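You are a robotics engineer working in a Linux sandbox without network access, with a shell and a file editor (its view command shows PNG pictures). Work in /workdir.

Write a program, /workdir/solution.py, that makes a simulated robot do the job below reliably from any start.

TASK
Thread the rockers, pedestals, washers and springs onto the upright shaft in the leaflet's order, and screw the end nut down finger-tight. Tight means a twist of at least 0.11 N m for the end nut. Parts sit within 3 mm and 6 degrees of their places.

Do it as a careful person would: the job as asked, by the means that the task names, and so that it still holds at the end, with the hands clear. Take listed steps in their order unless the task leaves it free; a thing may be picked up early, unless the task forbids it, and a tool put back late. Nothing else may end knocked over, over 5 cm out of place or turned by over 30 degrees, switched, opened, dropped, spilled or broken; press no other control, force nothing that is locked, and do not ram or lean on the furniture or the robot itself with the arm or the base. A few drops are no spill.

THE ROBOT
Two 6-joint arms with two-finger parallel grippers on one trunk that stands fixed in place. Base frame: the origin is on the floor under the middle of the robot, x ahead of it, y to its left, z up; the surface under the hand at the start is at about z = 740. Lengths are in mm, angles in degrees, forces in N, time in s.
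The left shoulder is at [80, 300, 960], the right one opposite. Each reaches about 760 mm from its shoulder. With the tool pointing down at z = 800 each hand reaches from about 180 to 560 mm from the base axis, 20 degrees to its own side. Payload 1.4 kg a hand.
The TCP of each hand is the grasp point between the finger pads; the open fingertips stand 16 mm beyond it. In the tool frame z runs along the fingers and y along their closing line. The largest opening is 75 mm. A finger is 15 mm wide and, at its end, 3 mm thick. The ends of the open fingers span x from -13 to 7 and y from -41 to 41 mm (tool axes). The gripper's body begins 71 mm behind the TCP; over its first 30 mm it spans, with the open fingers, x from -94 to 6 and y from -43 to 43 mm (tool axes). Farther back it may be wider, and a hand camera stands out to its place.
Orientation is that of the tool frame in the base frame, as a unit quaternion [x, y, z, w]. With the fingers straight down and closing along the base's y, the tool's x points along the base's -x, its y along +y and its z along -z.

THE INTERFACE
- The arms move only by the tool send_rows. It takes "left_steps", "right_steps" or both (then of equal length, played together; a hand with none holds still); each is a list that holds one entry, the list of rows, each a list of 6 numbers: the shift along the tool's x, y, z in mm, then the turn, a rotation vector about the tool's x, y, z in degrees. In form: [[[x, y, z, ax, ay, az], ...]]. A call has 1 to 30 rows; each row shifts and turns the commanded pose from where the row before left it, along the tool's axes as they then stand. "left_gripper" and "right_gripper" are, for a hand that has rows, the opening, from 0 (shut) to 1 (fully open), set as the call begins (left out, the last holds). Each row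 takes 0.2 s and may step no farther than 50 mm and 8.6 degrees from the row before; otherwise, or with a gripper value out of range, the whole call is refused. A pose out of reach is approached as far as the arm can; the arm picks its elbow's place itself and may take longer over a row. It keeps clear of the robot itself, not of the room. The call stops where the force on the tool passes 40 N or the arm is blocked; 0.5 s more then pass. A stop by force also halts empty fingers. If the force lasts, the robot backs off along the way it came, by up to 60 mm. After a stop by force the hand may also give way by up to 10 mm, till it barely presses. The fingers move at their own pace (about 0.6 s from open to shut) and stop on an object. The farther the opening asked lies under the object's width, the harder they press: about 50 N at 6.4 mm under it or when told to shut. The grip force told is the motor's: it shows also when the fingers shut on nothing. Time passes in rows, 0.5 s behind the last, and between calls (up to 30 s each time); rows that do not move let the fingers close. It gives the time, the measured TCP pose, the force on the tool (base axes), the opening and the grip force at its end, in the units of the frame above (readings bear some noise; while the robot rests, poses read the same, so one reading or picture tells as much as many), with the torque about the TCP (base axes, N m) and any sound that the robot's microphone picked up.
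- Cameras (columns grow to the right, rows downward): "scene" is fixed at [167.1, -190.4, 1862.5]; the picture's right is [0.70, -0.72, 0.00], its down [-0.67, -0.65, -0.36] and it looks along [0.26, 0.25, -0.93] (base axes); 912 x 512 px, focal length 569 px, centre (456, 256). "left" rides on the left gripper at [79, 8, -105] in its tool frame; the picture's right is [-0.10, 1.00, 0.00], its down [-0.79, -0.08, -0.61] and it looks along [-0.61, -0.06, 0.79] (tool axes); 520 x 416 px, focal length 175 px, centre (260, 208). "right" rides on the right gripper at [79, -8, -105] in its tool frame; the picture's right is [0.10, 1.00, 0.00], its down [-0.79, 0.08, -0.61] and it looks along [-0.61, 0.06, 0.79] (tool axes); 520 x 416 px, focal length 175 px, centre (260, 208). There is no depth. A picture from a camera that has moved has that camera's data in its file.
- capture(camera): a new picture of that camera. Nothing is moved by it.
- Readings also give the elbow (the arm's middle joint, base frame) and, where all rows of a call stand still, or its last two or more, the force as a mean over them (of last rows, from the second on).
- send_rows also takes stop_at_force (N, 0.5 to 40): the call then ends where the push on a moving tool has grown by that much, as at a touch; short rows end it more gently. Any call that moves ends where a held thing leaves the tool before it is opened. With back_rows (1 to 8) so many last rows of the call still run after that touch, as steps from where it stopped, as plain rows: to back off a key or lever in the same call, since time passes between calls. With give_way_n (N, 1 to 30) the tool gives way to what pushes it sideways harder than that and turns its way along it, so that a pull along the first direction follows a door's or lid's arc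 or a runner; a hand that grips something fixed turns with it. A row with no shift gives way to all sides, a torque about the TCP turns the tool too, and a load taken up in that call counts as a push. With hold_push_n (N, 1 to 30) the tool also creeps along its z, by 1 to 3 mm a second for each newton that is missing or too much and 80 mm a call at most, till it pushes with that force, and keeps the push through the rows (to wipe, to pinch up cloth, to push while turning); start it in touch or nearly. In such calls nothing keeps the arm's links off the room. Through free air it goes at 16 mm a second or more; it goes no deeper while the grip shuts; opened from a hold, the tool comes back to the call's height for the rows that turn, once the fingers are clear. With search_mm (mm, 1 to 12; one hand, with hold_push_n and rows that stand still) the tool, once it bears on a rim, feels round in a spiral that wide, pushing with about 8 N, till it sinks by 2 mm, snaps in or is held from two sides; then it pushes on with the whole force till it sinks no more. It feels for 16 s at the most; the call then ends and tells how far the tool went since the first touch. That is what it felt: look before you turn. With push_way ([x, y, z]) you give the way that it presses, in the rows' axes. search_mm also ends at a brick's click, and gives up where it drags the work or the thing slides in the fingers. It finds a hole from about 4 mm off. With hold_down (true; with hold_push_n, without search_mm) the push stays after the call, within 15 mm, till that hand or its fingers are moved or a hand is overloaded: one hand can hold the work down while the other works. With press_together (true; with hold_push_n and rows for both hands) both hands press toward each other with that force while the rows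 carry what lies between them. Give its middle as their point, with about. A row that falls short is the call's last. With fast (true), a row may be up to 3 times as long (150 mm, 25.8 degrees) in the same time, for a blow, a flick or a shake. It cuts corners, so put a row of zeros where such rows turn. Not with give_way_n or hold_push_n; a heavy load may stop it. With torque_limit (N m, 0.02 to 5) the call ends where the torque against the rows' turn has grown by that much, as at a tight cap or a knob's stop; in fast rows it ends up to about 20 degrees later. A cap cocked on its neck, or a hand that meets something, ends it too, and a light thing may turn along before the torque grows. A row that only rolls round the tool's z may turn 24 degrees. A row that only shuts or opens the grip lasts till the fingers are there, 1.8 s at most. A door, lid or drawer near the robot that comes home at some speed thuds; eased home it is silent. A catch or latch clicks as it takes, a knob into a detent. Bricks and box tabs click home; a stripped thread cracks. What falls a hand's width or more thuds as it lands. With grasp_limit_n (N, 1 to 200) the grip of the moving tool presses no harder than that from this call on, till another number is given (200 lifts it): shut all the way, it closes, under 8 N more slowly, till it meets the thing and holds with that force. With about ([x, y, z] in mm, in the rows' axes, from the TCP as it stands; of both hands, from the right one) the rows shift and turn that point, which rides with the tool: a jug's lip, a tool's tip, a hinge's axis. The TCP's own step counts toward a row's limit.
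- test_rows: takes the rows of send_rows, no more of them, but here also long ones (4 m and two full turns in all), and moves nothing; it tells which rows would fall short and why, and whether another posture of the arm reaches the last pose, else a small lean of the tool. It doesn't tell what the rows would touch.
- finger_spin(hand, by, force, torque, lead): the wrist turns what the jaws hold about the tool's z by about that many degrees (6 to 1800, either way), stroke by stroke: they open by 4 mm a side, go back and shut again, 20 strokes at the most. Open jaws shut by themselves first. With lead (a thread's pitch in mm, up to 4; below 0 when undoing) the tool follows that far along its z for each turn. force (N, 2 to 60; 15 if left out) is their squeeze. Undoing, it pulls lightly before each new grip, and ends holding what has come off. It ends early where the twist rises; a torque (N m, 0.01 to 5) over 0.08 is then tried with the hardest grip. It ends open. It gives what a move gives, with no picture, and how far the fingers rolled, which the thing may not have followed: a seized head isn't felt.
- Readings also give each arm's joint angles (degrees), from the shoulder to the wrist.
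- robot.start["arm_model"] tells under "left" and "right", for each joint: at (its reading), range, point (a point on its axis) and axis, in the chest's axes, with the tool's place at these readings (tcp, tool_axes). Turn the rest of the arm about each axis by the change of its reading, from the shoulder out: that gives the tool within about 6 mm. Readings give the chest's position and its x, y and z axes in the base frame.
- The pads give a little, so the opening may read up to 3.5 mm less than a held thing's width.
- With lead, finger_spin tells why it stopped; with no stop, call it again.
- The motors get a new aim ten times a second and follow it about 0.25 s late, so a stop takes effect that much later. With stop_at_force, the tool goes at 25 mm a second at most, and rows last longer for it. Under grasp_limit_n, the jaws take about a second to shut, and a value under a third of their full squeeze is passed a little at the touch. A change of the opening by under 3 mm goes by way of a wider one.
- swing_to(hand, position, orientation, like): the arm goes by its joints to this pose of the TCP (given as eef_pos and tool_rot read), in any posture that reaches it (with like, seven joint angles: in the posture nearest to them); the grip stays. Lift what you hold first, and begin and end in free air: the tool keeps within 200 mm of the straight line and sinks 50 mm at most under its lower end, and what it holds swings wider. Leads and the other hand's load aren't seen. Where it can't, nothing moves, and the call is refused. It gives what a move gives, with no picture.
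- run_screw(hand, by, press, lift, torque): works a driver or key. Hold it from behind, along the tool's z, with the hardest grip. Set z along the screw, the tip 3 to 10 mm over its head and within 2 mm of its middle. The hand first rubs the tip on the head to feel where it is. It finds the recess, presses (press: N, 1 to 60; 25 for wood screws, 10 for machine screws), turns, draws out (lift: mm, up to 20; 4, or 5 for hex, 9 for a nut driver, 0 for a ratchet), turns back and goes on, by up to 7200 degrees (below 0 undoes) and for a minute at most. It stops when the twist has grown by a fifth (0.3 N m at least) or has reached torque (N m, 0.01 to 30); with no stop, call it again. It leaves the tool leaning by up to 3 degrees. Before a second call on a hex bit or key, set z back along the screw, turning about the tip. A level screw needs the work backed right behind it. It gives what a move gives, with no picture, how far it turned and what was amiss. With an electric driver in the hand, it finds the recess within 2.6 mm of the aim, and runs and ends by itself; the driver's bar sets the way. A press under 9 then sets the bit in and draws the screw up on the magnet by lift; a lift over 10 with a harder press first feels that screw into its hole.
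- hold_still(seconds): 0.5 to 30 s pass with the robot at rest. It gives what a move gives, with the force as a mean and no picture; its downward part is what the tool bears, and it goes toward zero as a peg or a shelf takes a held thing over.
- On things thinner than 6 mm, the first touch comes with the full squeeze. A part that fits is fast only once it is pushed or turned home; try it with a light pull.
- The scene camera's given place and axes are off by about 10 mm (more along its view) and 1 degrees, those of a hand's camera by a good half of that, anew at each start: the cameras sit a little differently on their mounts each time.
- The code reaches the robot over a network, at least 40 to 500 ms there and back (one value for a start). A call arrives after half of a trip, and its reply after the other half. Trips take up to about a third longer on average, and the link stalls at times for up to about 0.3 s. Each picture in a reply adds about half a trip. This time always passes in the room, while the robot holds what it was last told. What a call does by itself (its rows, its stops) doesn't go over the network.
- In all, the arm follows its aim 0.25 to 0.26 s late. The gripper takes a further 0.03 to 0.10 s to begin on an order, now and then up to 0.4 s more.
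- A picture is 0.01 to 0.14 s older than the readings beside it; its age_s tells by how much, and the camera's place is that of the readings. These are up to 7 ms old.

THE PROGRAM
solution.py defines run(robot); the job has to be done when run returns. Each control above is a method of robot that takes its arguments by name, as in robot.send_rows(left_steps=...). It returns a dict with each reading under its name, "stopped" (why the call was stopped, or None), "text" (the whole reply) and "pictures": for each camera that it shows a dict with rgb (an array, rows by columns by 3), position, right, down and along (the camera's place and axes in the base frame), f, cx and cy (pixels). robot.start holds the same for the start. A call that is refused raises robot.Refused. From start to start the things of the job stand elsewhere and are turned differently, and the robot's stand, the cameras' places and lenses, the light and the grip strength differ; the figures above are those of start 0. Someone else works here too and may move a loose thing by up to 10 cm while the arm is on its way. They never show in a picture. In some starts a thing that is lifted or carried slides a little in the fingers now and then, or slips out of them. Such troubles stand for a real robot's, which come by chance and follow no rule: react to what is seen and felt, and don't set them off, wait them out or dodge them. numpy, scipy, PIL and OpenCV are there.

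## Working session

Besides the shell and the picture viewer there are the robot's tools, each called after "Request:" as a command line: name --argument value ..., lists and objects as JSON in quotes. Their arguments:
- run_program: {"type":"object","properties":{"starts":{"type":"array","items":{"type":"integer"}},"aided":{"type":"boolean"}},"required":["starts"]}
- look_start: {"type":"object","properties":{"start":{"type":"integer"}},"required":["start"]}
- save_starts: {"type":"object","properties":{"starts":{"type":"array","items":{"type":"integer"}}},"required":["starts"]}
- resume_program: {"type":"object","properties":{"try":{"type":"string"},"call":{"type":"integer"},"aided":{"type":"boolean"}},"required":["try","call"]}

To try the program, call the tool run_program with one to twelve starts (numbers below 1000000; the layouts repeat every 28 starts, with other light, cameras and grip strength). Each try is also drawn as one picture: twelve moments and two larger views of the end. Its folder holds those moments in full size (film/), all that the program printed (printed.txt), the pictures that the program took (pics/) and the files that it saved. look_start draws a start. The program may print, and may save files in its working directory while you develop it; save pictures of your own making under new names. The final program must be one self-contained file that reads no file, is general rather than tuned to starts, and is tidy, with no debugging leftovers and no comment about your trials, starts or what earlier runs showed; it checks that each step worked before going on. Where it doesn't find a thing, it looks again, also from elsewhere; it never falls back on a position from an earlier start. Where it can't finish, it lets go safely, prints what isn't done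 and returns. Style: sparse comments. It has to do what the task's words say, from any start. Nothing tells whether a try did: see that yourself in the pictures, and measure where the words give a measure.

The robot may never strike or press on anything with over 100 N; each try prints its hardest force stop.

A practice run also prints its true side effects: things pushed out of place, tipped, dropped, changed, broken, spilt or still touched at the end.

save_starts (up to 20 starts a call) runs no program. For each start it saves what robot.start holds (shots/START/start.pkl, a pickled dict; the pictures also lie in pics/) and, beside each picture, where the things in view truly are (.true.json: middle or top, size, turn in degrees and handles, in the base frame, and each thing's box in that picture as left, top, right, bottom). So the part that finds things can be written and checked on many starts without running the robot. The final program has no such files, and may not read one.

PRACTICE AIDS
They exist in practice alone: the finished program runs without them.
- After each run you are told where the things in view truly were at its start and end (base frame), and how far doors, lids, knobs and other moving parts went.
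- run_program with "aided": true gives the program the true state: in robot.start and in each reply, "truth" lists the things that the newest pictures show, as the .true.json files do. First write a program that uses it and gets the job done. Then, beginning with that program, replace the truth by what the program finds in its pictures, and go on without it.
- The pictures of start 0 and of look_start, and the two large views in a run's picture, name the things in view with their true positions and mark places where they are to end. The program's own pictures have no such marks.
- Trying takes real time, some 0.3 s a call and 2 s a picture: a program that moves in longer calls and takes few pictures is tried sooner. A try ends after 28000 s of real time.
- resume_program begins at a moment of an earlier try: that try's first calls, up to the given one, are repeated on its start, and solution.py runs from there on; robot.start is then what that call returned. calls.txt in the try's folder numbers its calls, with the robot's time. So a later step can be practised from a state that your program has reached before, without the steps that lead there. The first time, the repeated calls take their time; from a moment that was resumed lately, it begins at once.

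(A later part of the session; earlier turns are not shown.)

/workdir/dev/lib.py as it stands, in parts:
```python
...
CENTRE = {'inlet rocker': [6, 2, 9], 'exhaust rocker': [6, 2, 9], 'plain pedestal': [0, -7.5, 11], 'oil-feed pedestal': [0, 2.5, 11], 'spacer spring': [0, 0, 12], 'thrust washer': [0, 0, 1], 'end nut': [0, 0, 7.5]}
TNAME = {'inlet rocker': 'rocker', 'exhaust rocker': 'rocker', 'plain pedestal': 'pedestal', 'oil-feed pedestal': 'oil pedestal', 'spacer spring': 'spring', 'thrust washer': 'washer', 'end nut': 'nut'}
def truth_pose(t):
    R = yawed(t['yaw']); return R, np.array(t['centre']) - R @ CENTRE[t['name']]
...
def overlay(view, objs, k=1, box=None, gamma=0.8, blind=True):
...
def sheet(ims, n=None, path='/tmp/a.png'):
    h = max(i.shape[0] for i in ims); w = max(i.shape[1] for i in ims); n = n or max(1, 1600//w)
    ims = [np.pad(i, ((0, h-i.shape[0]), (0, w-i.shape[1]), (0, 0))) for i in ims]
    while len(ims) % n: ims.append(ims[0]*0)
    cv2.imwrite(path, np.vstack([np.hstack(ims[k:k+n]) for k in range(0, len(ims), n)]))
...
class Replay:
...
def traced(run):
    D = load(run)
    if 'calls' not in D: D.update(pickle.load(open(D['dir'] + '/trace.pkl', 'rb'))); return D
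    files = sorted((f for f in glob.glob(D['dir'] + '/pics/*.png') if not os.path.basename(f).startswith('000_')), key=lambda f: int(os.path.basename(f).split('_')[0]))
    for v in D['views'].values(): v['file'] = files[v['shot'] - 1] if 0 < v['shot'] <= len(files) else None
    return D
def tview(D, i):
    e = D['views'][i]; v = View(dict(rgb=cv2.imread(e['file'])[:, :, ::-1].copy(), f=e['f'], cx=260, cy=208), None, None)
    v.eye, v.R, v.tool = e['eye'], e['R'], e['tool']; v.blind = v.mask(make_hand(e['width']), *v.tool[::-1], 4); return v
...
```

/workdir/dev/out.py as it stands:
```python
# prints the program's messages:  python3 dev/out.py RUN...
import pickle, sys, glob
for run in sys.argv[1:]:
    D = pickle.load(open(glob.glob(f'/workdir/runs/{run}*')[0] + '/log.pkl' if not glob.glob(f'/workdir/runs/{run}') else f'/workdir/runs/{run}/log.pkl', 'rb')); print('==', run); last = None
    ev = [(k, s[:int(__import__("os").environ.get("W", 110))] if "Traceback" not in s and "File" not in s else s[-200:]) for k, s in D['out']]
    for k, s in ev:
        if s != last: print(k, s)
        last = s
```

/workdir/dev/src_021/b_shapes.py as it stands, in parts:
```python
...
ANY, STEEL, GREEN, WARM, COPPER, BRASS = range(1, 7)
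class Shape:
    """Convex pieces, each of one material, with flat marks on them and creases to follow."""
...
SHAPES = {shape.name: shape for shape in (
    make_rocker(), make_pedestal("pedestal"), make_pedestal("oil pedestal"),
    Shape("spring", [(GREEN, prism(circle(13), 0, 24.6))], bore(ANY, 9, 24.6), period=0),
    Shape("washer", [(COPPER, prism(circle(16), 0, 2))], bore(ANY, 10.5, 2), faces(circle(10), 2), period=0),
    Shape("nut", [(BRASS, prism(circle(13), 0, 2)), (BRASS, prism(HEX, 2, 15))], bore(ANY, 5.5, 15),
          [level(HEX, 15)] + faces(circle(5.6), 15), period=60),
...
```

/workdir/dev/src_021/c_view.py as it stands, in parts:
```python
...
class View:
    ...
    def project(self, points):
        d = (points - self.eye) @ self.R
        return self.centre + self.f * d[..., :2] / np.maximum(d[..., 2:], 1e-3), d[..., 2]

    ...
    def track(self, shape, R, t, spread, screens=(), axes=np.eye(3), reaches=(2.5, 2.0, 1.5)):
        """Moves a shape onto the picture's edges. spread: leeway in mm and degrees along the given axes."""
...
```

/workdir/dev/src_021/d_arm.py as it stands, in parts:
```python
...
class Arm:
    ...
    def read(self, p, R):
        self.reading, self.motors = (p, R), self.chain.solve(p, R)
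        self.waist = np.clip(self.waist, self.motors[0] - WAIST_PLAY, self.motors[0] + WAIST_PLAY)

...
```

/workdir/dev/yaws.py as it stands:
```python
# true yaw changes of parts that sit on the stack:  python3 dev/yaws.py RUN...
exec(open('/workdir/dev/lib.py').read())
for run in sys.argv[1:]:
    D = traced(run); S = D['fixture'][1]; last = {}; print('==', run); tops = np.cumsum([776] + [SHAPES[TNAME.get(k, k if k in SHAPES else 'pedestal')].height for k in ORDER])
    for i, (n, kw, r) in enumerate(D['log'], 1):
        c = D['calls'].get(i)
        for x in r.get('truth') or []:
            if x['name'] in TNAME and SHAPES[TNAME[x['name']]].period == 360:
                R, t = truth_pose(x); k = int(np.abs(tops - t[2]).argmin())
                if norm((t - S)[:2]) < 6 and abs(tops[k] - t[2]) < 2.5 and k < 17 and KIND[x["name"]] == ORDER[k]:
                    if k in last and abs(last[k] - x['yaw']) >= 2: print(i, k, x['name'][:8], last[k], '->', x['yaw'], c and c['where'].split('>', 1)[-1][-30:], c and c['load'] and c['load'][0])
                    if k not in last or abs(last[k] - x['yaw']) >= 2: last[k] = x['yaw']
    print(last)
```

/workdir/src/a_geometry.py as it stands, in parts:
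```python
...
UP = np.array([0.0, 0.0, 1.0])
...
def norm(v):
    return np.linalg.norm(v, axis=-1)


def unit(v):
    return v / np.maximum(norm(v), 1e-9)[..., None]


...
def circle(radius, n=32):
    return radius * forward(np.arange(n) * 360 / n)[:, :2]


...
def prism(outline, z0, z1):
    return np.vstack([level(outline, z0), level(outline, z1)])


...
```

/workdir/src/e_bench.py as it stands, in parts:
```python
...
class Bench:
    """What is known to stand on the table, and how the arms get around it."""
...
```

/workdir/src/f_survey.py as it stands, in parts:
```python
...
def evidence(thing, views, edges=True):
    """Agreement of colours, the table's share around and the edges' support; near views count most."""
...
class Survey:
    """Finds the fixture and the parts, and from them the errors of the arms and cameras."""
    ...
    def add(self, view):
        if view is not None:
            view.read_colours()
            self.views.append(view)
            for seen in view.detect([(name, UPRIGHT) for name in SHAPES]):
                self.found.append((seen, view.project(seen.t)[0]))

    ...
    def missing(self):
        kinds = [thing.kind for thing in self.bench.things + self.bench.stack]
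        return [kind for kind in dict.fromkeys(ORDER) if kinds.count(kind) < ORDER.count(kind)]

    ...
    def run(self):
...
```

Request:
run_program --starts '[3,27,5]' --aided true

```text
start 3: the program ran to its end; ended at 217 s after 68 calls; force stops 0; side effects: none; picture: runs/022_start3/film.png
truly, at the start (base frame, mm): inlet rocker middle [410.0, 5.0, 749.0], turned -139.0 degrees; plain pedestal middle [477.0, -371.0, 751.0], turned -105.0 degrees; exhaust rocker middle [711.0, 156.0, 749.0], turned 88.0 degrees; thrust washer middle [545.0, -354.0, 757.0], turned -90.0 degrees; spacer spring middle [627.0, -275.0, 752.0], turned -40.0 degrees; thrust washer middle [545.0, -302.0, 757.0], turned -90.0 degrees; inlet rocker middle [497.0, 264.0, 749.0], turned -21.0 degrees; oil-feed pedestal middle [728.0, -177.0, 751.0], turned -176.0 degrees; exhaust rocker middle [505.0, 418.0, 749.0], turned 88.0 degrees; thrust washer middle [546.0, -249.0, 757.0], turned -96.0 degrees; spacer spring middle [486.0, 129.0, 752.0], turned -175.0 degrees; thrust washer middle [545.0, -198.0, 757.0], turned -90.0 degrees; inlet rocker middle [396.0, 157.0, 749.0], turned 173.0 degrees; plain pedestal middle [459.0, -102.0, 751.0], turned 116.0 degrees; exhaust rocker middle [627.0, 136.0, 749.0], turned -22.0 degrees; thrust washer middle [545.0, -146.0, 757.0], turned -90.0 degrees
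truly, at the end (base frame, mm): inlet rocker middle [410.0, 5.0, 749.0], turned -139.0 degrees; plain pedestal middle [477.0, -371.0, 751.0], turned -105.0 degrees; exhaust rocker middle [711.0, 156.0, 749.0], turned 88.0 degrees; thrust washer middle [545.0, -354.0, 757.0], turned -90.0 degrees; spacer spring middle [627.0, -275.0, 752.0], turned -40.0 degrees; thrust washer middle [545.0, -302.0, 757.0], turned -90.0 degrees; inlet rocker middle [497.0, 264.0, 749.0], turned -21.0 degrees; oil-feed pedestal middle [728.0, -177.0, 751.0], turned -176.0 degrees; exhaust rocker middle [505.0, 418.0, 749.0], turned 88.0 degrees; thrust washer middle [546.0, -249.0, 757.0], turned -96.0 degrees; spacer spring middle [486.0, 129.0, 752.0], turned -175.0 degrees; thrust washer middle [545.0, -198.0, 757.0], turned -90.0 degrees; inlet rocker middle [396.0, 157.0, 749.0], turned 173.0 degrees; plain pedestal middle [459.0, -102.0, 751.0], turned 116.0 degrees; exhaust rocker middle [627.0, 136.0, 749.0], turned -22.0 degrees; thrust washer middle [545.0, -146.0, 757.0], turned -90.0 degrees
truly, parts that move: bronze bush slides from 0 (shut) to 24 (open) mm: 0 at the start, 0 to 0 on the way, 0 at the end
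             ~~~~~~~~~~~~~^^^
  File "solution.py", line 793, in on_axis
    return np.r_[self.fixture.t[:2], z]
                 ^^^^^^^^^^^^^^
AttributeError: 'NoneType' object has no attribute 't'

calls 68 cpu 100 stack 0 troubles 0

start 27: the program ran to its end; ended at 1511 s after 979 calls; force stops 0; side effects: none; picture: runs/022_start27/film.png
truly, at the start (base frame, mm): inlet rocker middle [574.0, 149.0, 749.0], turned -6.0 degrees; plain pedestal middle [678.0, -34.0, 751.0], turned 95.0 degrees; exhaust rocker middle [438.0, 156.0, 749.0], turned -11.0 degrees; thrust washer middle [545.0, -354.0, 757.0], turned -90.0 degrees; spacer spring middle [725.0, -396.0, 752.0], turned 111.0 degrees; thrust washer middle [545.0, -302.0, 757.0], turned -90.0 degrees; inlet rocker middle [444.0, 50.0, 749.0], turned -115.0 degrees; oil-feed pedestal middle [694.0, -156.0, 751.0], turned 122.0 degrees; exhaust rocker middle [349.0, 23.0, 749.0], turned 122.0 degrees; thrust washer middle [545.0, -250.0, 757.0], turned -90.0 degrees; spacer spring middle [442.0, -33.0, 752.0], turned -147.0 degrees; thrust washer middle [545.0, -198.0, 757.0], turned -90.0 degrees; inlet rocker middle [510.0, 320.0, 749.0], turned 16.0 degrees; plain pedestal middle [468.0, -114.0, 751.0], turned -57.0 degrees; exhaust rocker middle [433.0, 412.0, 749.0], turned -127.0 degrees; thrust washer middle [545.0, -146.0, 757.0], turned -90.0 degrees
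truly, at the end (base frame, mm): inlet rocker middle [572.0, 1.0, 958.0], turned -89.0 degrees; plain pedestal middle [562.0, 5.0, 978.0], turned -91.0 degrees; exhaust rocker middle [572.0, 0.0, 825.0], turned -90.0 degrees; thrust washer middle [570.0, 5.0, 948.0], turned 20.0 degrees; spacer spring middle [569.0, 5.0, 935.0], turned 140.0 degrees; thrust washer middle [570.0, 5.0, 922.0], turned 24.0 degrees; inlet rocker middle [572.0, 0.0, 872.0], turned -92.0 degrees; oil-feed pedestal middle [573.0, 5.0, 892.0], turned -92.0 degrees; exhaust rocker middle [572.0, 0.0, 912.0], turned -92.0 degrees; thrust washer middle [570.0, 5.0, 835.0], turned 24.0 degrees; inlet rocker middle [572.0, 0.0, 785.0], turned -91.0 degrees; plain pedestal middle [562.0, 5.0, 805.0], turned -89.0 degrees; exhaust rocker middle [572.0, 0.0, 998.0], turned -91.0 degrees; thrust washer middle [570.0, 5.0, 1009.0], turned -9.0 degrees; end nut middle [570.0, 5.0, 1019.0], turned -151.0 degrees; bronze bush middle [263.0, -760.0, 848.0], slid to 0.0 (shut 0.0, open 24.0)
truly, parts that move: bronze bush slides from 0 (shut) to 24 (open) mm: 0 at the start, 0 to 0 on the way, 0 at the end
calls 979 cpu 97 stack 17 troubles 1

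start 5: the program ran to its end; ended at 1575 s after 961 calls; force stops 0; side effects: none; picture: runs/022_start5/film.png
truly, at the start (base frame, mm): inlet rocker middle [489.0, 153.0, 749.0], turned 49.0 degrees; plain pedestal middle [417.0, -279.0, 751.0], turned 39.0 degrees; exhaust rocker middle [558.0, 271.0, 749.0], turned -29.0 degrees; thrust washer middle [545.0, -404.0, 757.0], turned -90.0 degrees; spacer spring middle [425.0, -37.0, 752.0], turned -165.0 degrees; thrust washer middle [545.0, -352.0, 757.0], turned -90.0 degrees; inlet rocker middle [585.0, 92.0, 749.0], turned -130.0 degrees; oil-feed pedestal middle [644.0, -447.0, 751.0], turned 55.0 degrees; exhaust rocker middle [653.0, -209.0, 749.0], turned -113.0 degrees; thrust washer middle [545.0, -300.0, 757.0], turned -90.0 degrees; spacer spring middle [371.0, -348.0, 752.0], turned 68.0 degrees; thrust washer middle [545.0, -248.0, 757.0], turned -90.0 degrees; inlet rocker middle [464.0, -153.0, 749.0], turned -21.0 degrees; plain pedestal middle [661.0, -310.0, 751.0], turned -113.0 degrees; exhaust rocker middle [386.0, 202.0, 749.0], turned -90.0 degrees; thrust washer middle [545.0, -196.0, 757.0], turned -90.0 degrees
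truly, at the end (base frame, mm): inlet rocker middle [572.0, -50.0, 958.0], turned -91.0 degrees; plain pedestal middle [562.0, -45.0, 805.0], turned -89.0 degrees; exhaust rocker middle [572.0, -50.0, 912.0], turned -89.0 degrees; thrust washer middle [570.0, -45.0, 1009.0], turned 5.0 degrees; spacer spring middle [570.0, -44.0, 935.0], turned -89.0 degrees; thrust washer middle [570.0, -45.0, 948.0], turned 5.0 degrees; inlet rocker middle [572.0, -49.0, 785.0], turned -95.0 degrees; oil-feed pedestal middle [573.0, -45.0, 892.0], turned -90.0 degrees; exhaust rocker middle [572.0, -50.0, 998.0], turned -90.0 degrees; thrust washer middle [570.0, -45.0, 922.0], turned 35.0 degrees; spacer spring middle [570.0, -44.0, 848.0], turned -176.0 degrees; thrust washer middle [570.0, -45.0, 861.0], turned -40.0 degrees; inlet rocker middle [572.0, -50.0, 872.0], turned -89.0 degrees; plain pedestal middle [562.0, -45.0, 978.0], turned -90.0 degrees; exhaust rocker middle [572.0, -50.0, 825.0], turned -92.0 degrees; thrust washer middle [570.0, -45.0, 835.0], turned -40.0 degrees
calls 961 cpu 81 stack 17 troubles 3
```

```bash
cd /workdir; W=200 python3 dev/out.py 022_start3; W=150 python3 dev/out.py 022_start27 022_start5 | grep -E "==|trouble|t=|drag|restage|engage|stroke.*True" | awk '{printf "%s | ", $0} NR%4==0{print ""}' | cut -c1-420; cat dev/lib.py; cat dev/chk.py
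```

```text
== 022_start3
68              ~~~~~~~~~~~~~^^^
  File "solution.py", line 793, in on_axis
    return np.r_[self.fixture.t[:2], z]
                 ^^^^^^^^^^^^^^
AttributeError: 'NoneType' object has no attribute 't'

== 022_start27 | 51 drag plain pedestal [671.5 -35.7 740. ] right 30 50.0 23 2.5 | 83   engage -12.3 | 120   engage -4.9 | 
152   engage -4.8 | 225   engage 2.6 | 297   engage -10.6 | 310 restage oil pedestal [ 696.7 -155.9  740. ] right 270 48.0 -17 2.5 | 
351   engage -3.6 | 358 restage exhaust rocker [353.   19.3 740. ] right 0 0.0 -8 2.5 | 396   engage -10.1 | 467   engage -1.1 | 
531   engage -12.1 | 539 restage plain pedestal [640.3 -86.3 740. ] right 270 40.0 -15 2.5 | 576   engage -8.0 | 583 restage exhaust rocker [436.  419.8 740. ] left 180 0.0 -12 2.5 | 
597 trouble: the fingers didn't close on the exhaust rocker | 597 restage exhaust rocker [457.8 463.5 740. ] left 180 0.0 -12 2.5 | 635   engage -13.4 | 958   stroke [19.0, 18.5, 18.6, 19.9, 21.1] 1014.0 [0.9 1.3 1.4] True | 
974   stroke [20.4, 20.3, 20.6, 20.6, 20.6, 19.9, 19.0, 18.2, 18.7, 19.0, 20.1] 1013.8 [ 1.6  1.8 -0.5] True | == 022_start5 | 70   engage -10.9 | 85 restage plain pedestal [ 412.1 -274.5  740. ] right 270 0.0 -3 2.5 | 
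118   engage -6.7 | 148   engage -1.7 | 217   engage 7.9 | 280   engage -15.6 | 
294 restage oil pedestal [ 645.5 -450.4  740. ] right 286 44.0 -13 2.5 | 341   engage -0.1 | 373   engage -7.4 | 441 trouble: the spring doesn't go onto the shaft | 
457 trouble: the spring doesn't go onto the shaft | 472 trouble: the spring doesn't go onto the shaft | 501   engage -0.2 | 559   engage -15.2 | 
595   engage -7.1 | 602 restage exhaust rocker [ 653.7 -204.8  740. ] right 160 40.0 -18 2.5 | 639   engage -5.8 | 950   stroke [18.6, 18.6, 20.2] 1012.0 [-1.   0.8  1.3] True | 
956   stroke [18.5, 18.9, 19.9, 20.5] 1012.0 [-1.9  0.3 -1.3] True | 
import glob, pickle, json, time, sys, os
for _f in sorted(glob.glob('/workdir/src/*.py')): exec(compile(open(_f).read(), _f, 'exec'))
np.set_printoptions(precision=1, suppress=True, linewidth=200)
CENTRE = {'inlet rocker': [6, 2, 9], 'exhaust rocker': [6, 2, 9], 'plain pedestal': [0, -7.5, 11], 'oil-feed pedestal': [0, 2.5, 11], 'spacer spring': [0, 0, 12], 'thrust washer': [0, 0, 1], 'end nut': [0, 0, 7.5]}
TNAME = {'inlet rocker': 'rocker', 'exhaust rocker': 'rocker', 'plain pedestal': 'pedestal', 'oil-feed pedestal': 'oil pedestal', 'spacer spring': 'spring', 'thrust washer': 'washer', 'end nut': 'nut'}
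def truth_pose(t):
    R = yawed(t['yaw']); return R, np.array(t['centre']) - R @ CENTRE[t['name']]
def pic_axes(pic): return Rotation.from_matrix(np.c_[pic['right'], pic['down'], pic['along']]).as_matrix()
def overlay(view, objs, k=1, box=None, gamma=0.8, blind=True):
    im = (255*(view.rgb[:, :, ::-1]/255.)**gamma).astype(np.uint8)
    if blind: im[view.blind, 0] = im[view.blind, 0]*.7+76
    x0, y0, x1, y1 = box or (0, 0, im.shape[1], im.shape[0])
    M = np.float32([[k, 0, -x0*k + (k-1)/2], [0, k, -y0*k + (k-1)/2]])
    im = cv2.warpAffine(im, M, (int((x1-x0)*k), int((y1-y0)*k)), flags=cv2.INTER_CUBIC)
    for sh, R, t in objs:
        P, n = sh.edges(view, R, t, 1.5)
        if not len(P): continue
        uv, z = view.project(P @ R.T + t)
        for u in uv[(np.abs(uv) < 2000).all(1)]:
            cv2.circle(im, (int(((u[0]-x0)*k-.5)*8), int(((u[1]-y0)*k-.5)*8)), 6 if k > 1.5 else 2, (255, 255, 0), -1, cv2.LINE_AA, 3)
    return im
def label(im, s): im = np.ascontiguousarray(im); cv2.putText(im, s, (3, 13), 0, .45, (0, 0, 0), 3); cv2.putText(im, s, (3, 13), 0, .45, (0, 255, 255), 1); return im
def sheet(ims, n=None, path='/tmp/a.png'):
    h = max(i.shape[0] for i in ims); w = max(i.shape[1] for i in ims); n = n or max(1, 1600//w)
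    ims = [np.pad(i, ((0, h-i.shape[0]), (0, w-i.shape[1]), (0, 0))) for i in ims]
    while len(ims) % n: ims.append(ims[0]*0)
    cv2.imwrite(path, np.vstack([np.hstack(ims[k:k+n]) for k in range(0, len(ims), n)]))
class End(BaseException): pass
def load(run):
    d = run if os.path.isdir(run) else f"/workdir/runs/{run}" if os.path.isdir(f"/workdir/runs/{run}") else glob.glob(f"/workdir/runs/{run}*")[0]
    D = pickle.load(open(d + '/log.pkl', 'rb')); D['dir'] = d; return D
class Replay:
    class Refused(Exception): pass
    def __init__(s, run, upto=None):
        s.D = load(run); s.start = s.D['start']; s.i = 0; s.upto = upto or len(s.D['log']); s.last = s.start
        s.files = sorted(f for f in glob.glob(s.D['dir'] + '/pics/*.png') if not os.path.basename(f).startswith('000_'))
        s.files.sort(key=lambda f: int(os.path.basename(f).split('_')[0])); s.k = 0
    def __getattr__(s, name):
        def call(**kw):
            if s.i >= s.upto: raise End()
            n, k, r = s.D['log'][s.i]; s.i += 1
            if n != name: raise End(f'call {s.i}: {name} instead of {n}')
            r = dict(r); r['pictures'] = {c: dict(p) for c, p in r['pictures'].items()}
            for c, p in r['pictures'].items(): p['rgb'] = cv2.imread(s.files[s.k])[:, :, ::-1].copy(); s.k += 1
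            s.last = r; return r
        return call
def truths(D, upto=None):
    out = {}
    for r in [D['start']] + [e[2] for e in D['log'][:upto]]:
        for t in r.get('truth') or []:
            out[(t['name'], tuple(np.round(np.array(t['centre'])[:2] / 3)))] = t
    return list(out.values())
KIND = {'inlet rocker': 'inlet rocker', 'exhaust rocker': 'exhaust rocker', 'plain pedestal': 'plain pedestal', 'oil-feed pedestal': 'oil pedestal', 'spacer spring': 'spring', 'thrust washer': 'washer', 'end nut': 'nut'}
def traced(run):
    D = load(run)
    if 'calls' not in D: D.update(pickle.load(open(D['dir'] + '/trace.pkl', 'rb'))); return D
    files = sorted((f for f in glob.glob(D['dir'] + '/pics/*.png') if not os.path.basename(f).startswith('000_')), key=lambda f: int(os.path.basename(f).split('_')[0]))
    for v in D['views'].values(): v['file'] = files[v['shot'] - 1] if 0 < v['shot'] <= len(files) else None
    return D
def tview(D, i):
    e = D['views'][i]; v = View(dict(rgb=cv2.imread(e['file'])[:, :, ::-1].copy(), f=e['f'], cx=260, cy=208), None, None)
    v.eye, v.R, v.tool = e['eye'], e['R'], e['tool']; v.blind = v.mask(make_hand(e['width']), *v.tool[::-1], 4); return v
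class Fake:
    Refused = type('Refused', (Exception,), {})
    def __init__(s, st): s.start = st
def state(run, call):
    """The bench as the program knew it at the last picture up to this call."""
    D = traced(run); st = dict(D['start']); b = Bench(Fake(st)); k = max(i for i in D['views'] if i <= call); V = D['views'][k]
    for a in b.arms:
        a.error[:] = D['views'][max(i for i, v in D['views'].items() if i <= call and v['arm'] == a.name)]['errors']
        a.take(D['log'][max(i for i in D['calls'] if i <= call) - 1][2])
    for name, R, t, kind in V['things']:
        th = Thing(name, R, t, kind=kind); (b.stack if t[2] > 770 else b.things).append(th)
    b.fixture = next(x for x in b.things if x.name == 'fixture'); b.to_wall, b.to_edge = D['maps']
    return D, b
# survey result against the truth:  python3 dev/chk.py RUN...
exec(open('/workdir/dev/lib.py').read())
for run in sys.argv[1:]:
    D = traced(os.path.basename(run)); end = min([k for k, s in D['out'] if s.startswith('missing')]); k = min(i for i in D['views'] if i > end); things = D['views'][k]['things']
    T = [t for t in truths(D, k) if t['name'] in CENTRE]; E = []; bad = []; used = set()
    for t in T:
        R, p = truth_pose(t); j = min(range(len(things)), key=lambda j: norm(things[j][2] - p) + 99 * (things[j][0] in ('rack', 'fixture')))
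        if norm(things[j][2] - p) > 25: bad.append(('miss', t['name'], p.round().tolist())); continue
        if things[j][3] != KIND[t['name']]: bad.append(('kind', t['name'], things[j][3]))
        E.append(np.r_[(things[j][2] - p)[:2], wrap(yaw_of(things[j][1]) - t['yaw']) if SHAPES[things[j][0]].period == 360 else np.nan]); used.add(j)
    E = np.array(E); f = [x for x in things if x[0] == 'fixture'][0]
    print(os.path.basename(run)[4:], [s for _, s in D['out'] if s.startswith('missing')][0], 'mean', np.nanmean(E, 0), 'sd', np.nanstd(E, 0), 'fixyaw %.1f' % wrap(yaw_of(f[1]), 180), bad, 'extra', [(x[3], x[2][:2].round().tolist()) for j, x in enumerate(things) if j not in used and x[0] not in ('rack', 'fixture')])
```

```bash
cd /workdir; export OMP_NUM_THREADS=1; cat > /tmp/s3.py <<'EOF'
exec(open('/workdir/dev/lib.py').read())
rp = Replay('022_start3'); b = Bench(rp); S = Survey(b)
reg = Survey.register
def reg2(s):
    reg(s); f = b.fixture
    print('reg', len(s.views), 'fixture', f and f.t, 'missing', s.missing(), 'ev', f and (100*evidence(f, s.views)).round(), [a.error[:6].round(1) for a in b.arms][1], flush=True)
Survey.register = reg2
try: S.run()
except (End, AttributeError) as e: print('end', e)
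ims = []
for v in S.views[-8:]:
    ims.append(overlay(v, [(x.shape, x.R, x.t) for x in b.things], 0.75, blind=False))
sheet(ims, 4)
print([(s.name, s.t.round()) for s, _ in S.found if s.name in ('nut', 'fixture')])
EOF
rm -f /tmp/a.png; python3 /tmp/s3.py
```

```text
reg 10 fixture [569.9   4.4 740. ] missing ['exhaust rocker', 'oil pedestal', 'nut'] ev [81. 57. 83.] [-0.1 -0.3 -0.2 -1.9 -1.   1.9]
reg 14 fixture None missing ['inlet rocker', 'plain pedestal', 'exhaust rocker', 'washer', 'spring', 'oil pedestal', 'nut'] ev None [-0.2 -0.3  0.  -1.9 -1.   1.9]
reg 16 fixture None missing ['inlet rocker', 'plain pedestal', 'exhaust rocker', 'washer', 'spring', 'oil pedestal', 'nut'] ev None [-0.1 -0.2  0.  -1.9 -1.   2. ]
reg 17 fixture None missing ['inlet rocker', 'plain pedestal', 'exhaust rocker', 'washer', 'spring', 'oil pedestal', 'nut'] ev None [-0.2 -0.2  0.1 -2.  -0.9  1.9]
reg 18 fixture None missing ['inlet rocker', 'plain pedestal', 'exhaust rocker', 'washer', 'spring', 'oil pedestal', 'nut'] ev None [-0.2 -0.2  0.1 -2.  -1.   1.9]
reg 19 fixture None missing ['inlet rocker', 'plain pedestal', 'exhaust rocker', 'washer', 'spring', 'oil pedestal', 'nut'] ev None [-0.2 -0.1  0.1 -2.1 -0.9  1.9]
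reg 20 fixture None missing ['inlet rocker', 'plain pedestal', 'exhaust rocker', 'washer', 'spring', 'oil pedestal', 'nut'] ev None [ 0.  -0.1  0.2 -2.1 -1.   1.9]
reg 21 fixture None missing ['inlet rocker', 'plain pedestal', 'exhaust rocker', 'washer', 'spring', 'oil pedestal', 'nut'] ev None [ 0.  -0.1  0.2 -2.2 -0.9  1.9]
reg 22 fixture None missing ['inlet rocker', 'plain pedestal', 'exhaust rocker', 'washer', 'spring', 'oil pedestal', 'nut'] ev None [ 0.  -0.1  0.3 -2.2 -0.9  1.9]
reg 23 fixture None missing ['inlet rocker', 'plain pedestal', 'exhaust rocker', 'washer', 'spring', 'oil pedestal', 'nut'] ev None [ 0.  -0.1  0.2 -2.3 -0.9  1.9]
reg 24 fixture None missing ['inlet rocker', 'plain pedestal', 'exhaust rocker', 'washer', 'spring', 'oil pedestal', 'nut'] ev None [-0.  -0.   0.2 -2.3 -0.9  1.9]
reg 25 fixture None missing ['inlet rocker', 'plain pedestal', 'exhaust rocker', 'washer', 'spring', 'oil pedestal', 'nut'] ev None [ 0.   0.1  0.1 -2.3 -0.9  1.9]
reg 26 fixture None missing ['inlet rocker', 'plain pedestal', 'exhaust rocker', 'washer', 'spring', 'oil pedestal', 'nut'] ev None [-0.1 -0.   0.2 -2.3 -1.   1.9]
reg 27 fixture None missing ['inlet rocker', 'plain pedestal', 'exhaust rocker', 'washer', 'spring', 'oil pedestal', 'nut'] ev None [-0.1  0.   0.2 -2.3 -1.   1.9]
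reg 28 fixture None missing ['inlet rocker', 'plain pedestal', 'exhaust rocker', 'washer', 'spring', 'oil pedestal', 'nut'] ev None [-0.1  0.   0.2 -2.3 -1.   1.9]
reg 29 fixture None missing ['inlet rocker', 'plain pedestal', 'exhaust rocker', 'washer', 'spring', 'oil pedestal', 'nut'] ev None [-0.1  0.   0.2 -2.3 -1.   1.9]
end 'NoneType' object has no attribute 't'
[('fixture', array([582., -13., 740.])), ('fixture', array([598.,  -5., 740.])), ('fixture', array([551., -28., 739.])), ('fixture', array([570.,  -0., 741.])), ('nut', array([709., -24., 740.])), ('fixture', array([569.,   1., 741.])), ('nut', array([707., -23., 740.])), ('nut', array([707., -22., 740.])), ('fixture', array([569.,   7., 739.])), ('nut', array([703., -15., 740.])), ('fixture', array([570.,   5., 740.])), ('nut', array([706., -19., 740.])), ('fixture', array([569.,   5., 740.])), ('nut', array([705., -18., 740.])), ('nut', array([704., -14., 740.])), ('nut', array([706., -17., 740.])), ('nut', array([704., -19., 740.]))]
```

```bash
cd /workdir; W=150 python3 dev/out.py 022_start5 | awk '$1>=410 && $1<=512' | awk '{printf "%s | ", $0} NR%4==0{print ""}'; cat dev/hl.py | head -20
```

```text
412   seat 5.7 | 416   washer s0.95 b0.68 [-0.2 -0.4  0.7] [-0. -0.  0.] -144.8 was -144.8 | 417 direct spring [424.3 -37.9 740. ] right -45 52.0 -1 2.5 | 419   hover s0.78 [ 2.5 -1.7 -1. ] | 
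429   load [75.8 94.5] | 429   seen s0.83 [ 0.  -0.5] | 433   low 1020.5 | 435   feel 11.3 -1.8 z1017.5 | 
436   low 1025.4 | 438   feel 11.7 -1.8 z1017.2 | 439   low 1024.3 | 441   feel 11.2 -2.0 z1016.7 | 
441 trouble: the spring doesn't go onto the shaft | 445   load [98.5 98.5] | 445   seen s0.87 [-0.  -0.9] | 449   low 1021.3 | 
451   feel 11.1 -2.2 z1017.9 | 452   low 1026.0 | 454   feel 11.0 -2.1 z1017.8 | 455   low 1024.5 | 
457   feel 11.8 -2.3 z1017.4 | 457 trouble: the spring doesn't go onto the shaft | 461   load [98.4 98.4] | 461   seen s0.85 [-0.  -0.2] | 
464   low 1018.6 | 466   feel 12.1 -2.2 z1016.4 | 467   low 1025.1 | 469   feel 11.8 -2.1 z1017.1 | 
470   low 1025.0 | 472   feel 11.6 -2.1 z1017.1 | 472 trouble: the spring doesn't go onto the shaft | 475   load [94.2 94.2] | 
480 direct spring [426.1 -41.2 740. ] right -30 52.0 -1 2.5 | 482   hover s0.81 [-0.7  2.6 -1.3] | 489   load [79.6 78.3] | 489   seen s0.87 [ 0.  -0.6] | 
493   low 1015.4 | 495   feel 5.5 4.7 z1016.1 | 497   feel 5.9 4.8 z1019.4 | 500   press 994.1 [-0.3  0.5] | 
501   engage -0.2 | 506   seat -0.3 | 510   spring s0.69 b0.65 [-0.8  0.3  0.8] [ 0.2  0.1 -1. ] 164.8 was 164.8 | 511 direct washer [ 544.8 -354.3  756. ] right -45 52.0 -8 2.5 | 
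# calls with the held part's true and believed place about the shaft:  python3 dev/hl.py RUN a b
exec(open('/workdir/dev/lib.py').read())
D = traced(sys.argv[1]); ax = D['fixture'][1] * [1, 1, 0]; last = None
for a, b in zip(sys.argv[2::2], sys.argv[3::2]):
  for i in range(int(a), int(b) + 1):
    n, kw, r = D['log'][i - 1]; c = D['calls'].get(i)
    if c:
        h = c['arm']; p, R = c['pose']; L = c['load']; s = ''
        if L: last = L
        if last:
            T = [t for t in r.get('truth') or [] if t['name'] in CENTRE and KIND[t['name']] == last[0]]
            T = min(T, key=lambda t: norm(truth_pose(t)[1] - last[2]), default=None)
            s = ('est %s' % (L[2] - ax) if L else '') + (' true %s t%d y%d' % (truth_pose(T)[1] - ax, T['tilt'], T['yaw']) if T else '')
        print(i, h[0], '>'.join(c['where'].split('>')[-3:])[-18:], 'h%.0f t%.0f' % (heading_of(R), tilt_of(R)), 'lag', c['lag'].round(), 'w', r[h + '_gripper_width'], s)
    else: print(i, n, *['| %s s%.2f d%s r%s' % (t['name'], t['support'], t['t'] - t['t0'], turn_of(t['R'] @ t['R0'].T)) for t in D['tracks'] if t['call'] == i and t['where'] != 'learn'][:3])
    for k, s in D['out']:
        if k == i: print('   >>', s[:70])
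```

```bash
cd /workdir; python3 dev/hl.py 022_start5 418 436 | cut -c1-200
```

```text
418 r hover>travel>sweep h-46 t51 lag [-3.  3. -4.] w 40.1 
419 capture | spring s0.78 d[ 4.6 -3.5 -3.1] r[0.1 0.3 0. ]
   >>   hover s0.78 [ 2.5 -1.7 -1. ]
420 r pick>lower>go h-46 t51 lag [-3.  0. -6.] w 40.1 
421 r pick>lower>go h-46 t52 lag [-3.  2. -7.] w 40.1 
422 r pick>settle>go h-46 t52 lag [-2.  2. -4.] w 40.1 
423 r pick>settle>go h-46 t52 lag [-3.  2. -3.] w 40.1 
424 r pick>settle>go h-46 t52 lag [-3.  3. -1.] w 40.1 
425 r pick>close_on>grip h-46 t52 lag [-2.  4. -1.] w 25.1 
426 r handle>pick>go h-46 t52 lag [-1.  5.  1.] w 25.1 est [-145.8    4.2  811.2] true [-147.3    7.4  812. ] t1 y-165
427 r _over>travel>sweep h45 t51 lag [-3.  3.  1.] w 25.1 est [ -36.5  -41.1 1050.6] true [ -40.3  -41.6 1054. ] t1 y-74
428 r hread>come_over>go h45 t52 lag [-3.  3. -3.] w 25.1 est [   3.    -4.5 1055. ] true [  -0.3   -4.6 1058. ] t1 y-74
429 capture | spring s0.76 d[ 1.  -1.  -1.5] r[ 0.2 -0.1 -0. ] | spring s0.94 d[2.5 2.  2.8] r[-0.   0.1 -0. ] | fixture s0.83 d[-0.8 -0.3  0.6] r[0.1 0.1 0. ]
   >>   load [75.8 94.5]
   >>   seen s0.83 [ 0.  -0.5]
430 r shoulder>centre>go h45 t52 lag [-4.  3.  3.] w 25.1 est [   4.2   -2.3 1038.5] true [  -1.3   -4.6 1038. ] t1 y-74
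431 r centre>settle>go h45 t52 lag [-4.  4.  1.] w 25.1 est [   1.3   -3.9 1041.4] true [  -4.3   -6.6 1041. ] t1 y-74
432 r centre>settle>go h45 t53 lag [-4.  4.  1.] w 25.1 est [   0.8   -0.2 1040.8] true [  -5.3   -2.6 1040. ] t1 y-74
433 r d>pass_shoulder>go h45 t53 lag [-6.  3. -2.] w 25.1 est [   2.3    0.9 1020.5] true [  -4.3   -1.6 1020. ] t1 y-74
   >>   low 1020.5
434 r feel>touch>go h45 t53 lag [-3.  6. -3.] w 25.1 est [   8.8    7.3 1020.8] true [   2.7    4.4 1021. ] t1 y-74
435 r feel>touch>go h46 t55 lag [-15.  -4.   1.] w 25.1 est [   1.3    1.2 1017.5] true [  -5.3   -0.6 1017. ] t3 y-74
   >>   feel 11.3 -1.8 z1017.5
436 r d>pass_shoulder>go h45 t54 lag [-4.  4. -7.] w 25.1 est [   0.6    1.  1025.4] true [  -6.3   -0.6 1025. ] t2 y-74
   >>   low 1025.4
```

View /tmp/a.png

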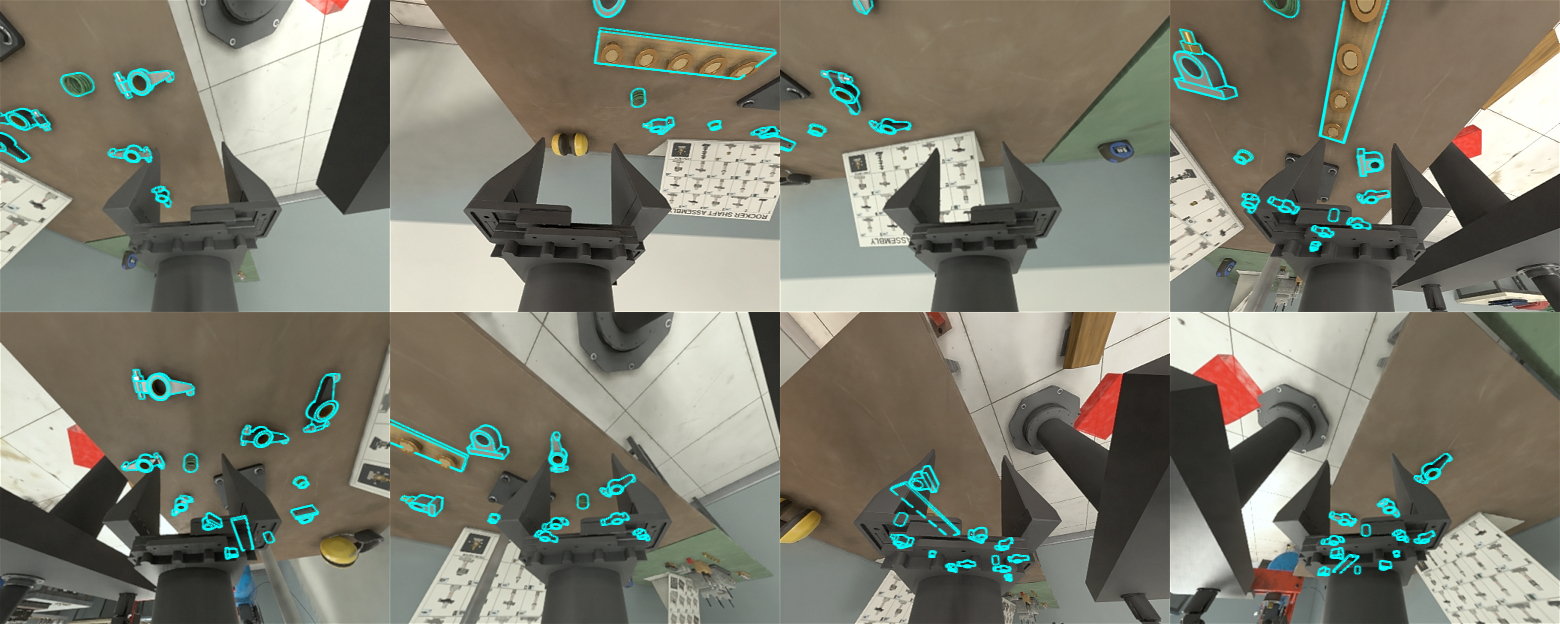

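```bash
cd /workdir; export OMP_NUM_THREADS=1; cat > /tmp/sp.py <<'EOF'
exec(open('/workdir/dev/lib.py').read())
# along-ray bias of hover fits per shape, for several spring models
runs = ['021_start17', '021_start21', '021_start3', '022_start5', '022_start27']
models = {'13': SHAPES['spring']}
for r, z0, z1 in ((12.6, 0, 24.6), (12.6, 0.4, 24.2), (12.3, 0.4, 24.2), (12.6, 0.8, 23.8)):
    models['%s %s' % (r, z0)] = Shape('spring', [(GREEN, prism(circle(r), z0, z1))])
res = {}
ims = []
for run in runs:
    D = traced(run)
    for t in D['tracks']:
        if t['where'] == 'hover':
            T = [x for x in D['log'][t['call'] - 1][2].get('truth') or [] if x['name'] in CENTRE and TNAME[x['name']] == t['name']]
            if not T: continue
            p = min((truth_pose(x)[1] for x in T), key=lambda p: norm(p - t['t0']))
            if norm(p - t['t0']) > 8: continue
            v = tview(D, t['call']); ray = unit(p - v.eye)
            for key, sh in (models.items() if t['name'] == 'spring' else [(t['name'], SHAPES[t['name']])]):
                s = v.track(sh, t['R0'], t['t0'], [3, 3, 3, .6, .6, 4 * bool(sh.period)])
                res.setdefault(key, []).append([(s.t - p) @ ray, s.support * 100, (t['t0'] - p) @ ray])
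                if key == '13' and len(ims) < 8:
                    u = v.project(p + 12 * UP)[0].astype(int); ims.append(overlay(v, [(sh, s.R, s.t)], 5, (u[0] - 35, u[1] - 35, u[0] + 35, u[1] + 35)))
for k, r in res.items(): r = np.array(r); print(k, len(r), r.mean(0), r.std(0))
sheet(ims, 4)
EOF
rm /tmp/a.png; python3 /tmp/sp.py; W=150 python3 dev/out.py 022_start5 | awk '$1>=49 && $1<=86'| grep rocker; python3 dev/yaws.py 022_start5 022_start27 2>&1 | tail -30
```

```text
rocker 48 [-0.7 67.2  0.2] [1.1 5.8 0.9]
pedestal 18 [-0.2 77.6  0.1] [1.1 3.9 0.8]
washer 25 [ 1.8 82.3  0.2] [1.6 3.8 0.7]
13 11 [ 2.7 80.5  0.1] [2.6 6.6 0.8]
12.6 0 11 [-0.9 80.7  0.1] [3.1 4.4 0.8]
12.6 0.4 11 [ 0.7 86.5  0.1] [2.8 6.9 0.8]
12.3 0.4 11 [-1.  83.7  0.1] [3.2 5.9 0.8]
12.6 0.8 11 [ 0.6 93.1  0.1] [1.  3.7 0.8]
oil pedestal 12 [ 0.4 78.1 -0.3] [1.3 3.4 0.8]
nut 1 [-2.7 75.5 -1.3] [0. 0. 0.]
76   inlet rocker s0.57 b0.88 [-0.1  0.5 -0.1] [-0.1 -0.  -0.1] 12.3 was -0.3
78   inlet rocker s0.66 b0.85 [-0.1  0.5  0.3] [ 0.1 -0.2 -0.5] -12.0 was 0.2
80   inlet rocker s0.57 b0.86 [-0.9  2.2 -0.3] [-0.2 -0.1 -0.2] -0.8 was -0.4
84   inlet rocker s0.71 b0.84 [-0.4  1.   0.2] [ 0.  -0.1  0.5] -4.4 was -0.8
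== 022_start5
77 0 inlet ro -93.0 -> -106.0 thread>align>go inlet rocker
79 0 inlet ro -106.0 -> -95.0 thread>align>go inlet rocker
288 6 inlet ro -91.0 -> -89.0 thread>align>go inlet rocker
567 12 inlet ro -94.0 -> -90.0 thread>align>go inlet rocker
642 14 exhaust  -115.0 -> -118.0 thread>slide_down>pivot>go exhaust rocker
645 14 exhaust  -118.0 -> -94.0 thread>slide_down>settle>go exhaust rocker
647 14 exhaust  -94.0 -> -90.0 thread>align>go exhaust rocker
{0: -95.0, 13: -89.0, 1: -89.0, 2: -92.0, 6: -89.0, 7: -90.0, 8: -88.0, 12: -90.0, 14: -90.0}
== 022_start27
90 0 inlet ro -93.0 -> -91.0 thread>align>go inlet rocker
304 6 inlet ro -94.0 -> -92.0 thread>align>go inlet rocker
403 8 exhaust  -94.0 -> -92.0 thread>align>go exhaust rocker
579 13 plain pe -80.0 -> -92.0 thread>release>let_go None
634 14 exhaust  -41.0 -> -49.0 thread>pass_shoulder>press>go exhaust rocker
638 14 exhaust  -49.0 -> -47.0 thread>slide_down>pivot>go exhaust rocker
642 14 exhaust  -47.0 -> -90.0 thread>align>go exhaust rocker
{0: -91.0, 13: -92.0, 1: -89.0, 2: -90.0, 6: -92.0, 7: -91.0, 14: -90.0, 8: -92.0, 12: -89.0}
```

View /tmp/a.png

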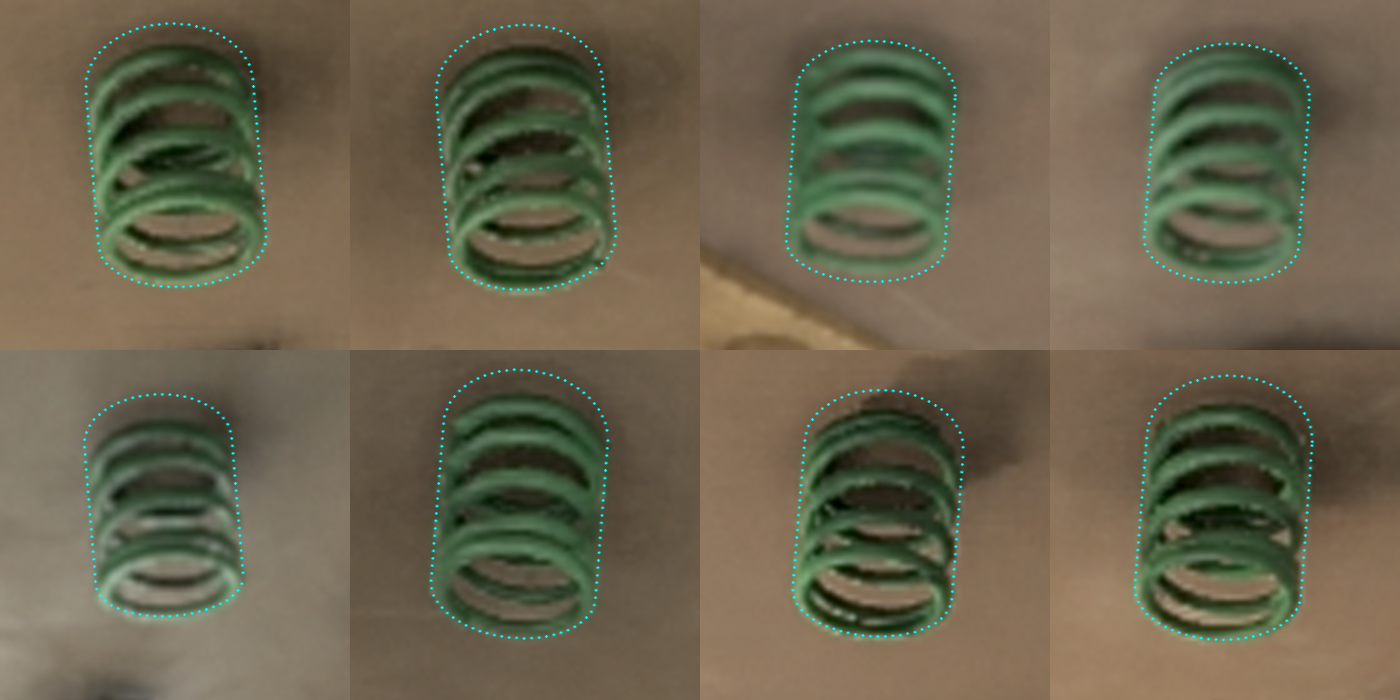

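```bash
cd /workdir; export OMP_NUM_THREADS=1; cat > /tmp/sp.py <<'EOF'
exec(open('/workdir/dev/lib.py').read())
runs = ['021_start17', '021_start21', '021_start3', '022_start5', '022_start27']
models = {}
for r, c, z0, z1 in product((12.6, 12.9), (1.5, 2.5), (0, 0.6, 1.2), (23.4, 24.0, 24.6)):
    models[r, c, z0, z1] = Shape('spring', [(GREEN, np.vstack([prism(circle(r), z0 + c, z1 - c), prism(circle(r - c), z0, z1)]))])
res = {}
for run in runs:
    D = traced(run); seen = set()
    for t in D['tracks']:
        if t['where'] in ('hover', 'check_load') and t['name'] == 'spring' and t['call'] not in seen:
            seen.add(t['call'])
            T = [x for x in D['log'][t['call'] - 1][2].get('truth') or [] if x['name'] in CENTRE and TNAME[x['name']] == t['name']]
            if not T: continue
            p = min((truth_pose(x)[1] for x in T), key=lambda p: norm(p - t['t0']))
            if norm(p - t['t0']) > 8: continue
            v = tview(D, t['call']); ray = unit(p - v.eye); up = unit(UP - ray * ray[2])
            for key, sh in models.items():
                s = v.track(sh, t['R0'], t['t0'], [3, 3, 3, .6, .6, 0])
                res.setdefault(key, []).append([(s.t - p) @ ray, (s.t - p) @ up, s.support * 100])
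for k, r in sorted(res.items(), key=lambda kr: -np.mean(kr[1], 0)[2])[:14]: r = np.array(r); print(k, len(r), r.mean(0), r.std(0))
EOF
python3 /tmp/sp.py; cat dev/sq.py
```

```text
(12.9, 1.5, 0, 23.4) 19 [-0.6  0.5 94.6] [2.2 0.8 2.9]
(12.6, 1.5, 0, 24.0) 19 [-0.1  0.2 94.6] [3.4 0.9 3.9]
(12.9, 1.5, 0.6, 24.6) 19 [ 1.6 -0.2 94.5] [2.5 0.9 3. ]
(12.6, 1.5, 1.2, 24.6) 19 [-1.7 -0.7 94.4] [2.7 0.8 2.7]
(12.9, 1.5, 0.6, 24.0) 19 [-0.5 -0.1 94.4] [2.1 0.8 3.5]
(12.9, 1.5, 0, 24.0) 19 [ 1.3  0.3 94.3] [2.7 0.9 2.6]
(12.6, 1.5, 0, 23.4) 19 [-2.1  0.3 94.3] [2.9 0.9 2.4]
(12.9, 1.5, 1.2, 24.0) 19 [-0.1 -0.1 94.2] [5.3 1.4 3.8]
(12.6, 1.5, 0.6, 24.0) 19 [-1.9 -0.2 94.1] [2.8 0.8 3.2]
(12.6, 1.5, 0.6, 23.4) 19 [-1.5  0.3 94. ] [5.9 1.4 3.7]
(12.6, 1.5, 0.6, 24.6) 19 [ 0.2 -0.3 93.9] [3.4 0.9 3.2]
(12.9, 1.5, 0.6, 23.4) 19 [-0.7  0.3 93.7] [4.5 1.3 4.3]
(12.9, 1.5, 0, 24.6) 19 [ 3.   0.1 93.7] [3.5 1.  4.5]
(12.9, 1.5, 1.2, 24.6) 19 [-0.  -0.8 93.6] [2.2 1.  5. ]
# python3 dev/sq.py RUN a b : calls with the true yaws of the parts on the shaft near the hand
exec(open('/workdir/dev/lib.py').read())
D = traced(sys.argv[1]); ax = D['fixture'][1]
for a, b in zip(sys.argv[2::2], sys.argv[3::2]):
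  for i in range(int(a), int(b) + 1):
    n, kw, r = D['log'][i - 1]
    T = [(t['name'][:3], *truth_pose(t)) for t in r.get('truth') or [] if t['name'] in CENTRE and ('rocker' in t['name'] or 'ped' in t['name'])]
    T = sorted([t for t in T if norm((t[2] - ax)[:2]) < 6], key=lambda t: -t[2][2])[:2]
    ts = ' '.join('%s z%.1f y%.1f' % (n_, p[2], yaw_of(R)) for n_, R, p in T)
    if i in D['calls']:
        c = D['calls'][i]; h = c['arm']; p, R = c['pose']
        print(i, h[0], c['where'].split('>', 1)[-1][-20:], (p - ax * [1, 1, 0]), 'h%.1f t%.0f' % (heading_of(R), tilt_of(R)), 'lag', c['lag'], 'w', r[h + '_gripper_width'], '|', ts)
    else: print(i, n, '|', ts, [s[:50] for k, s in D['out'] if k == i][:1])
```

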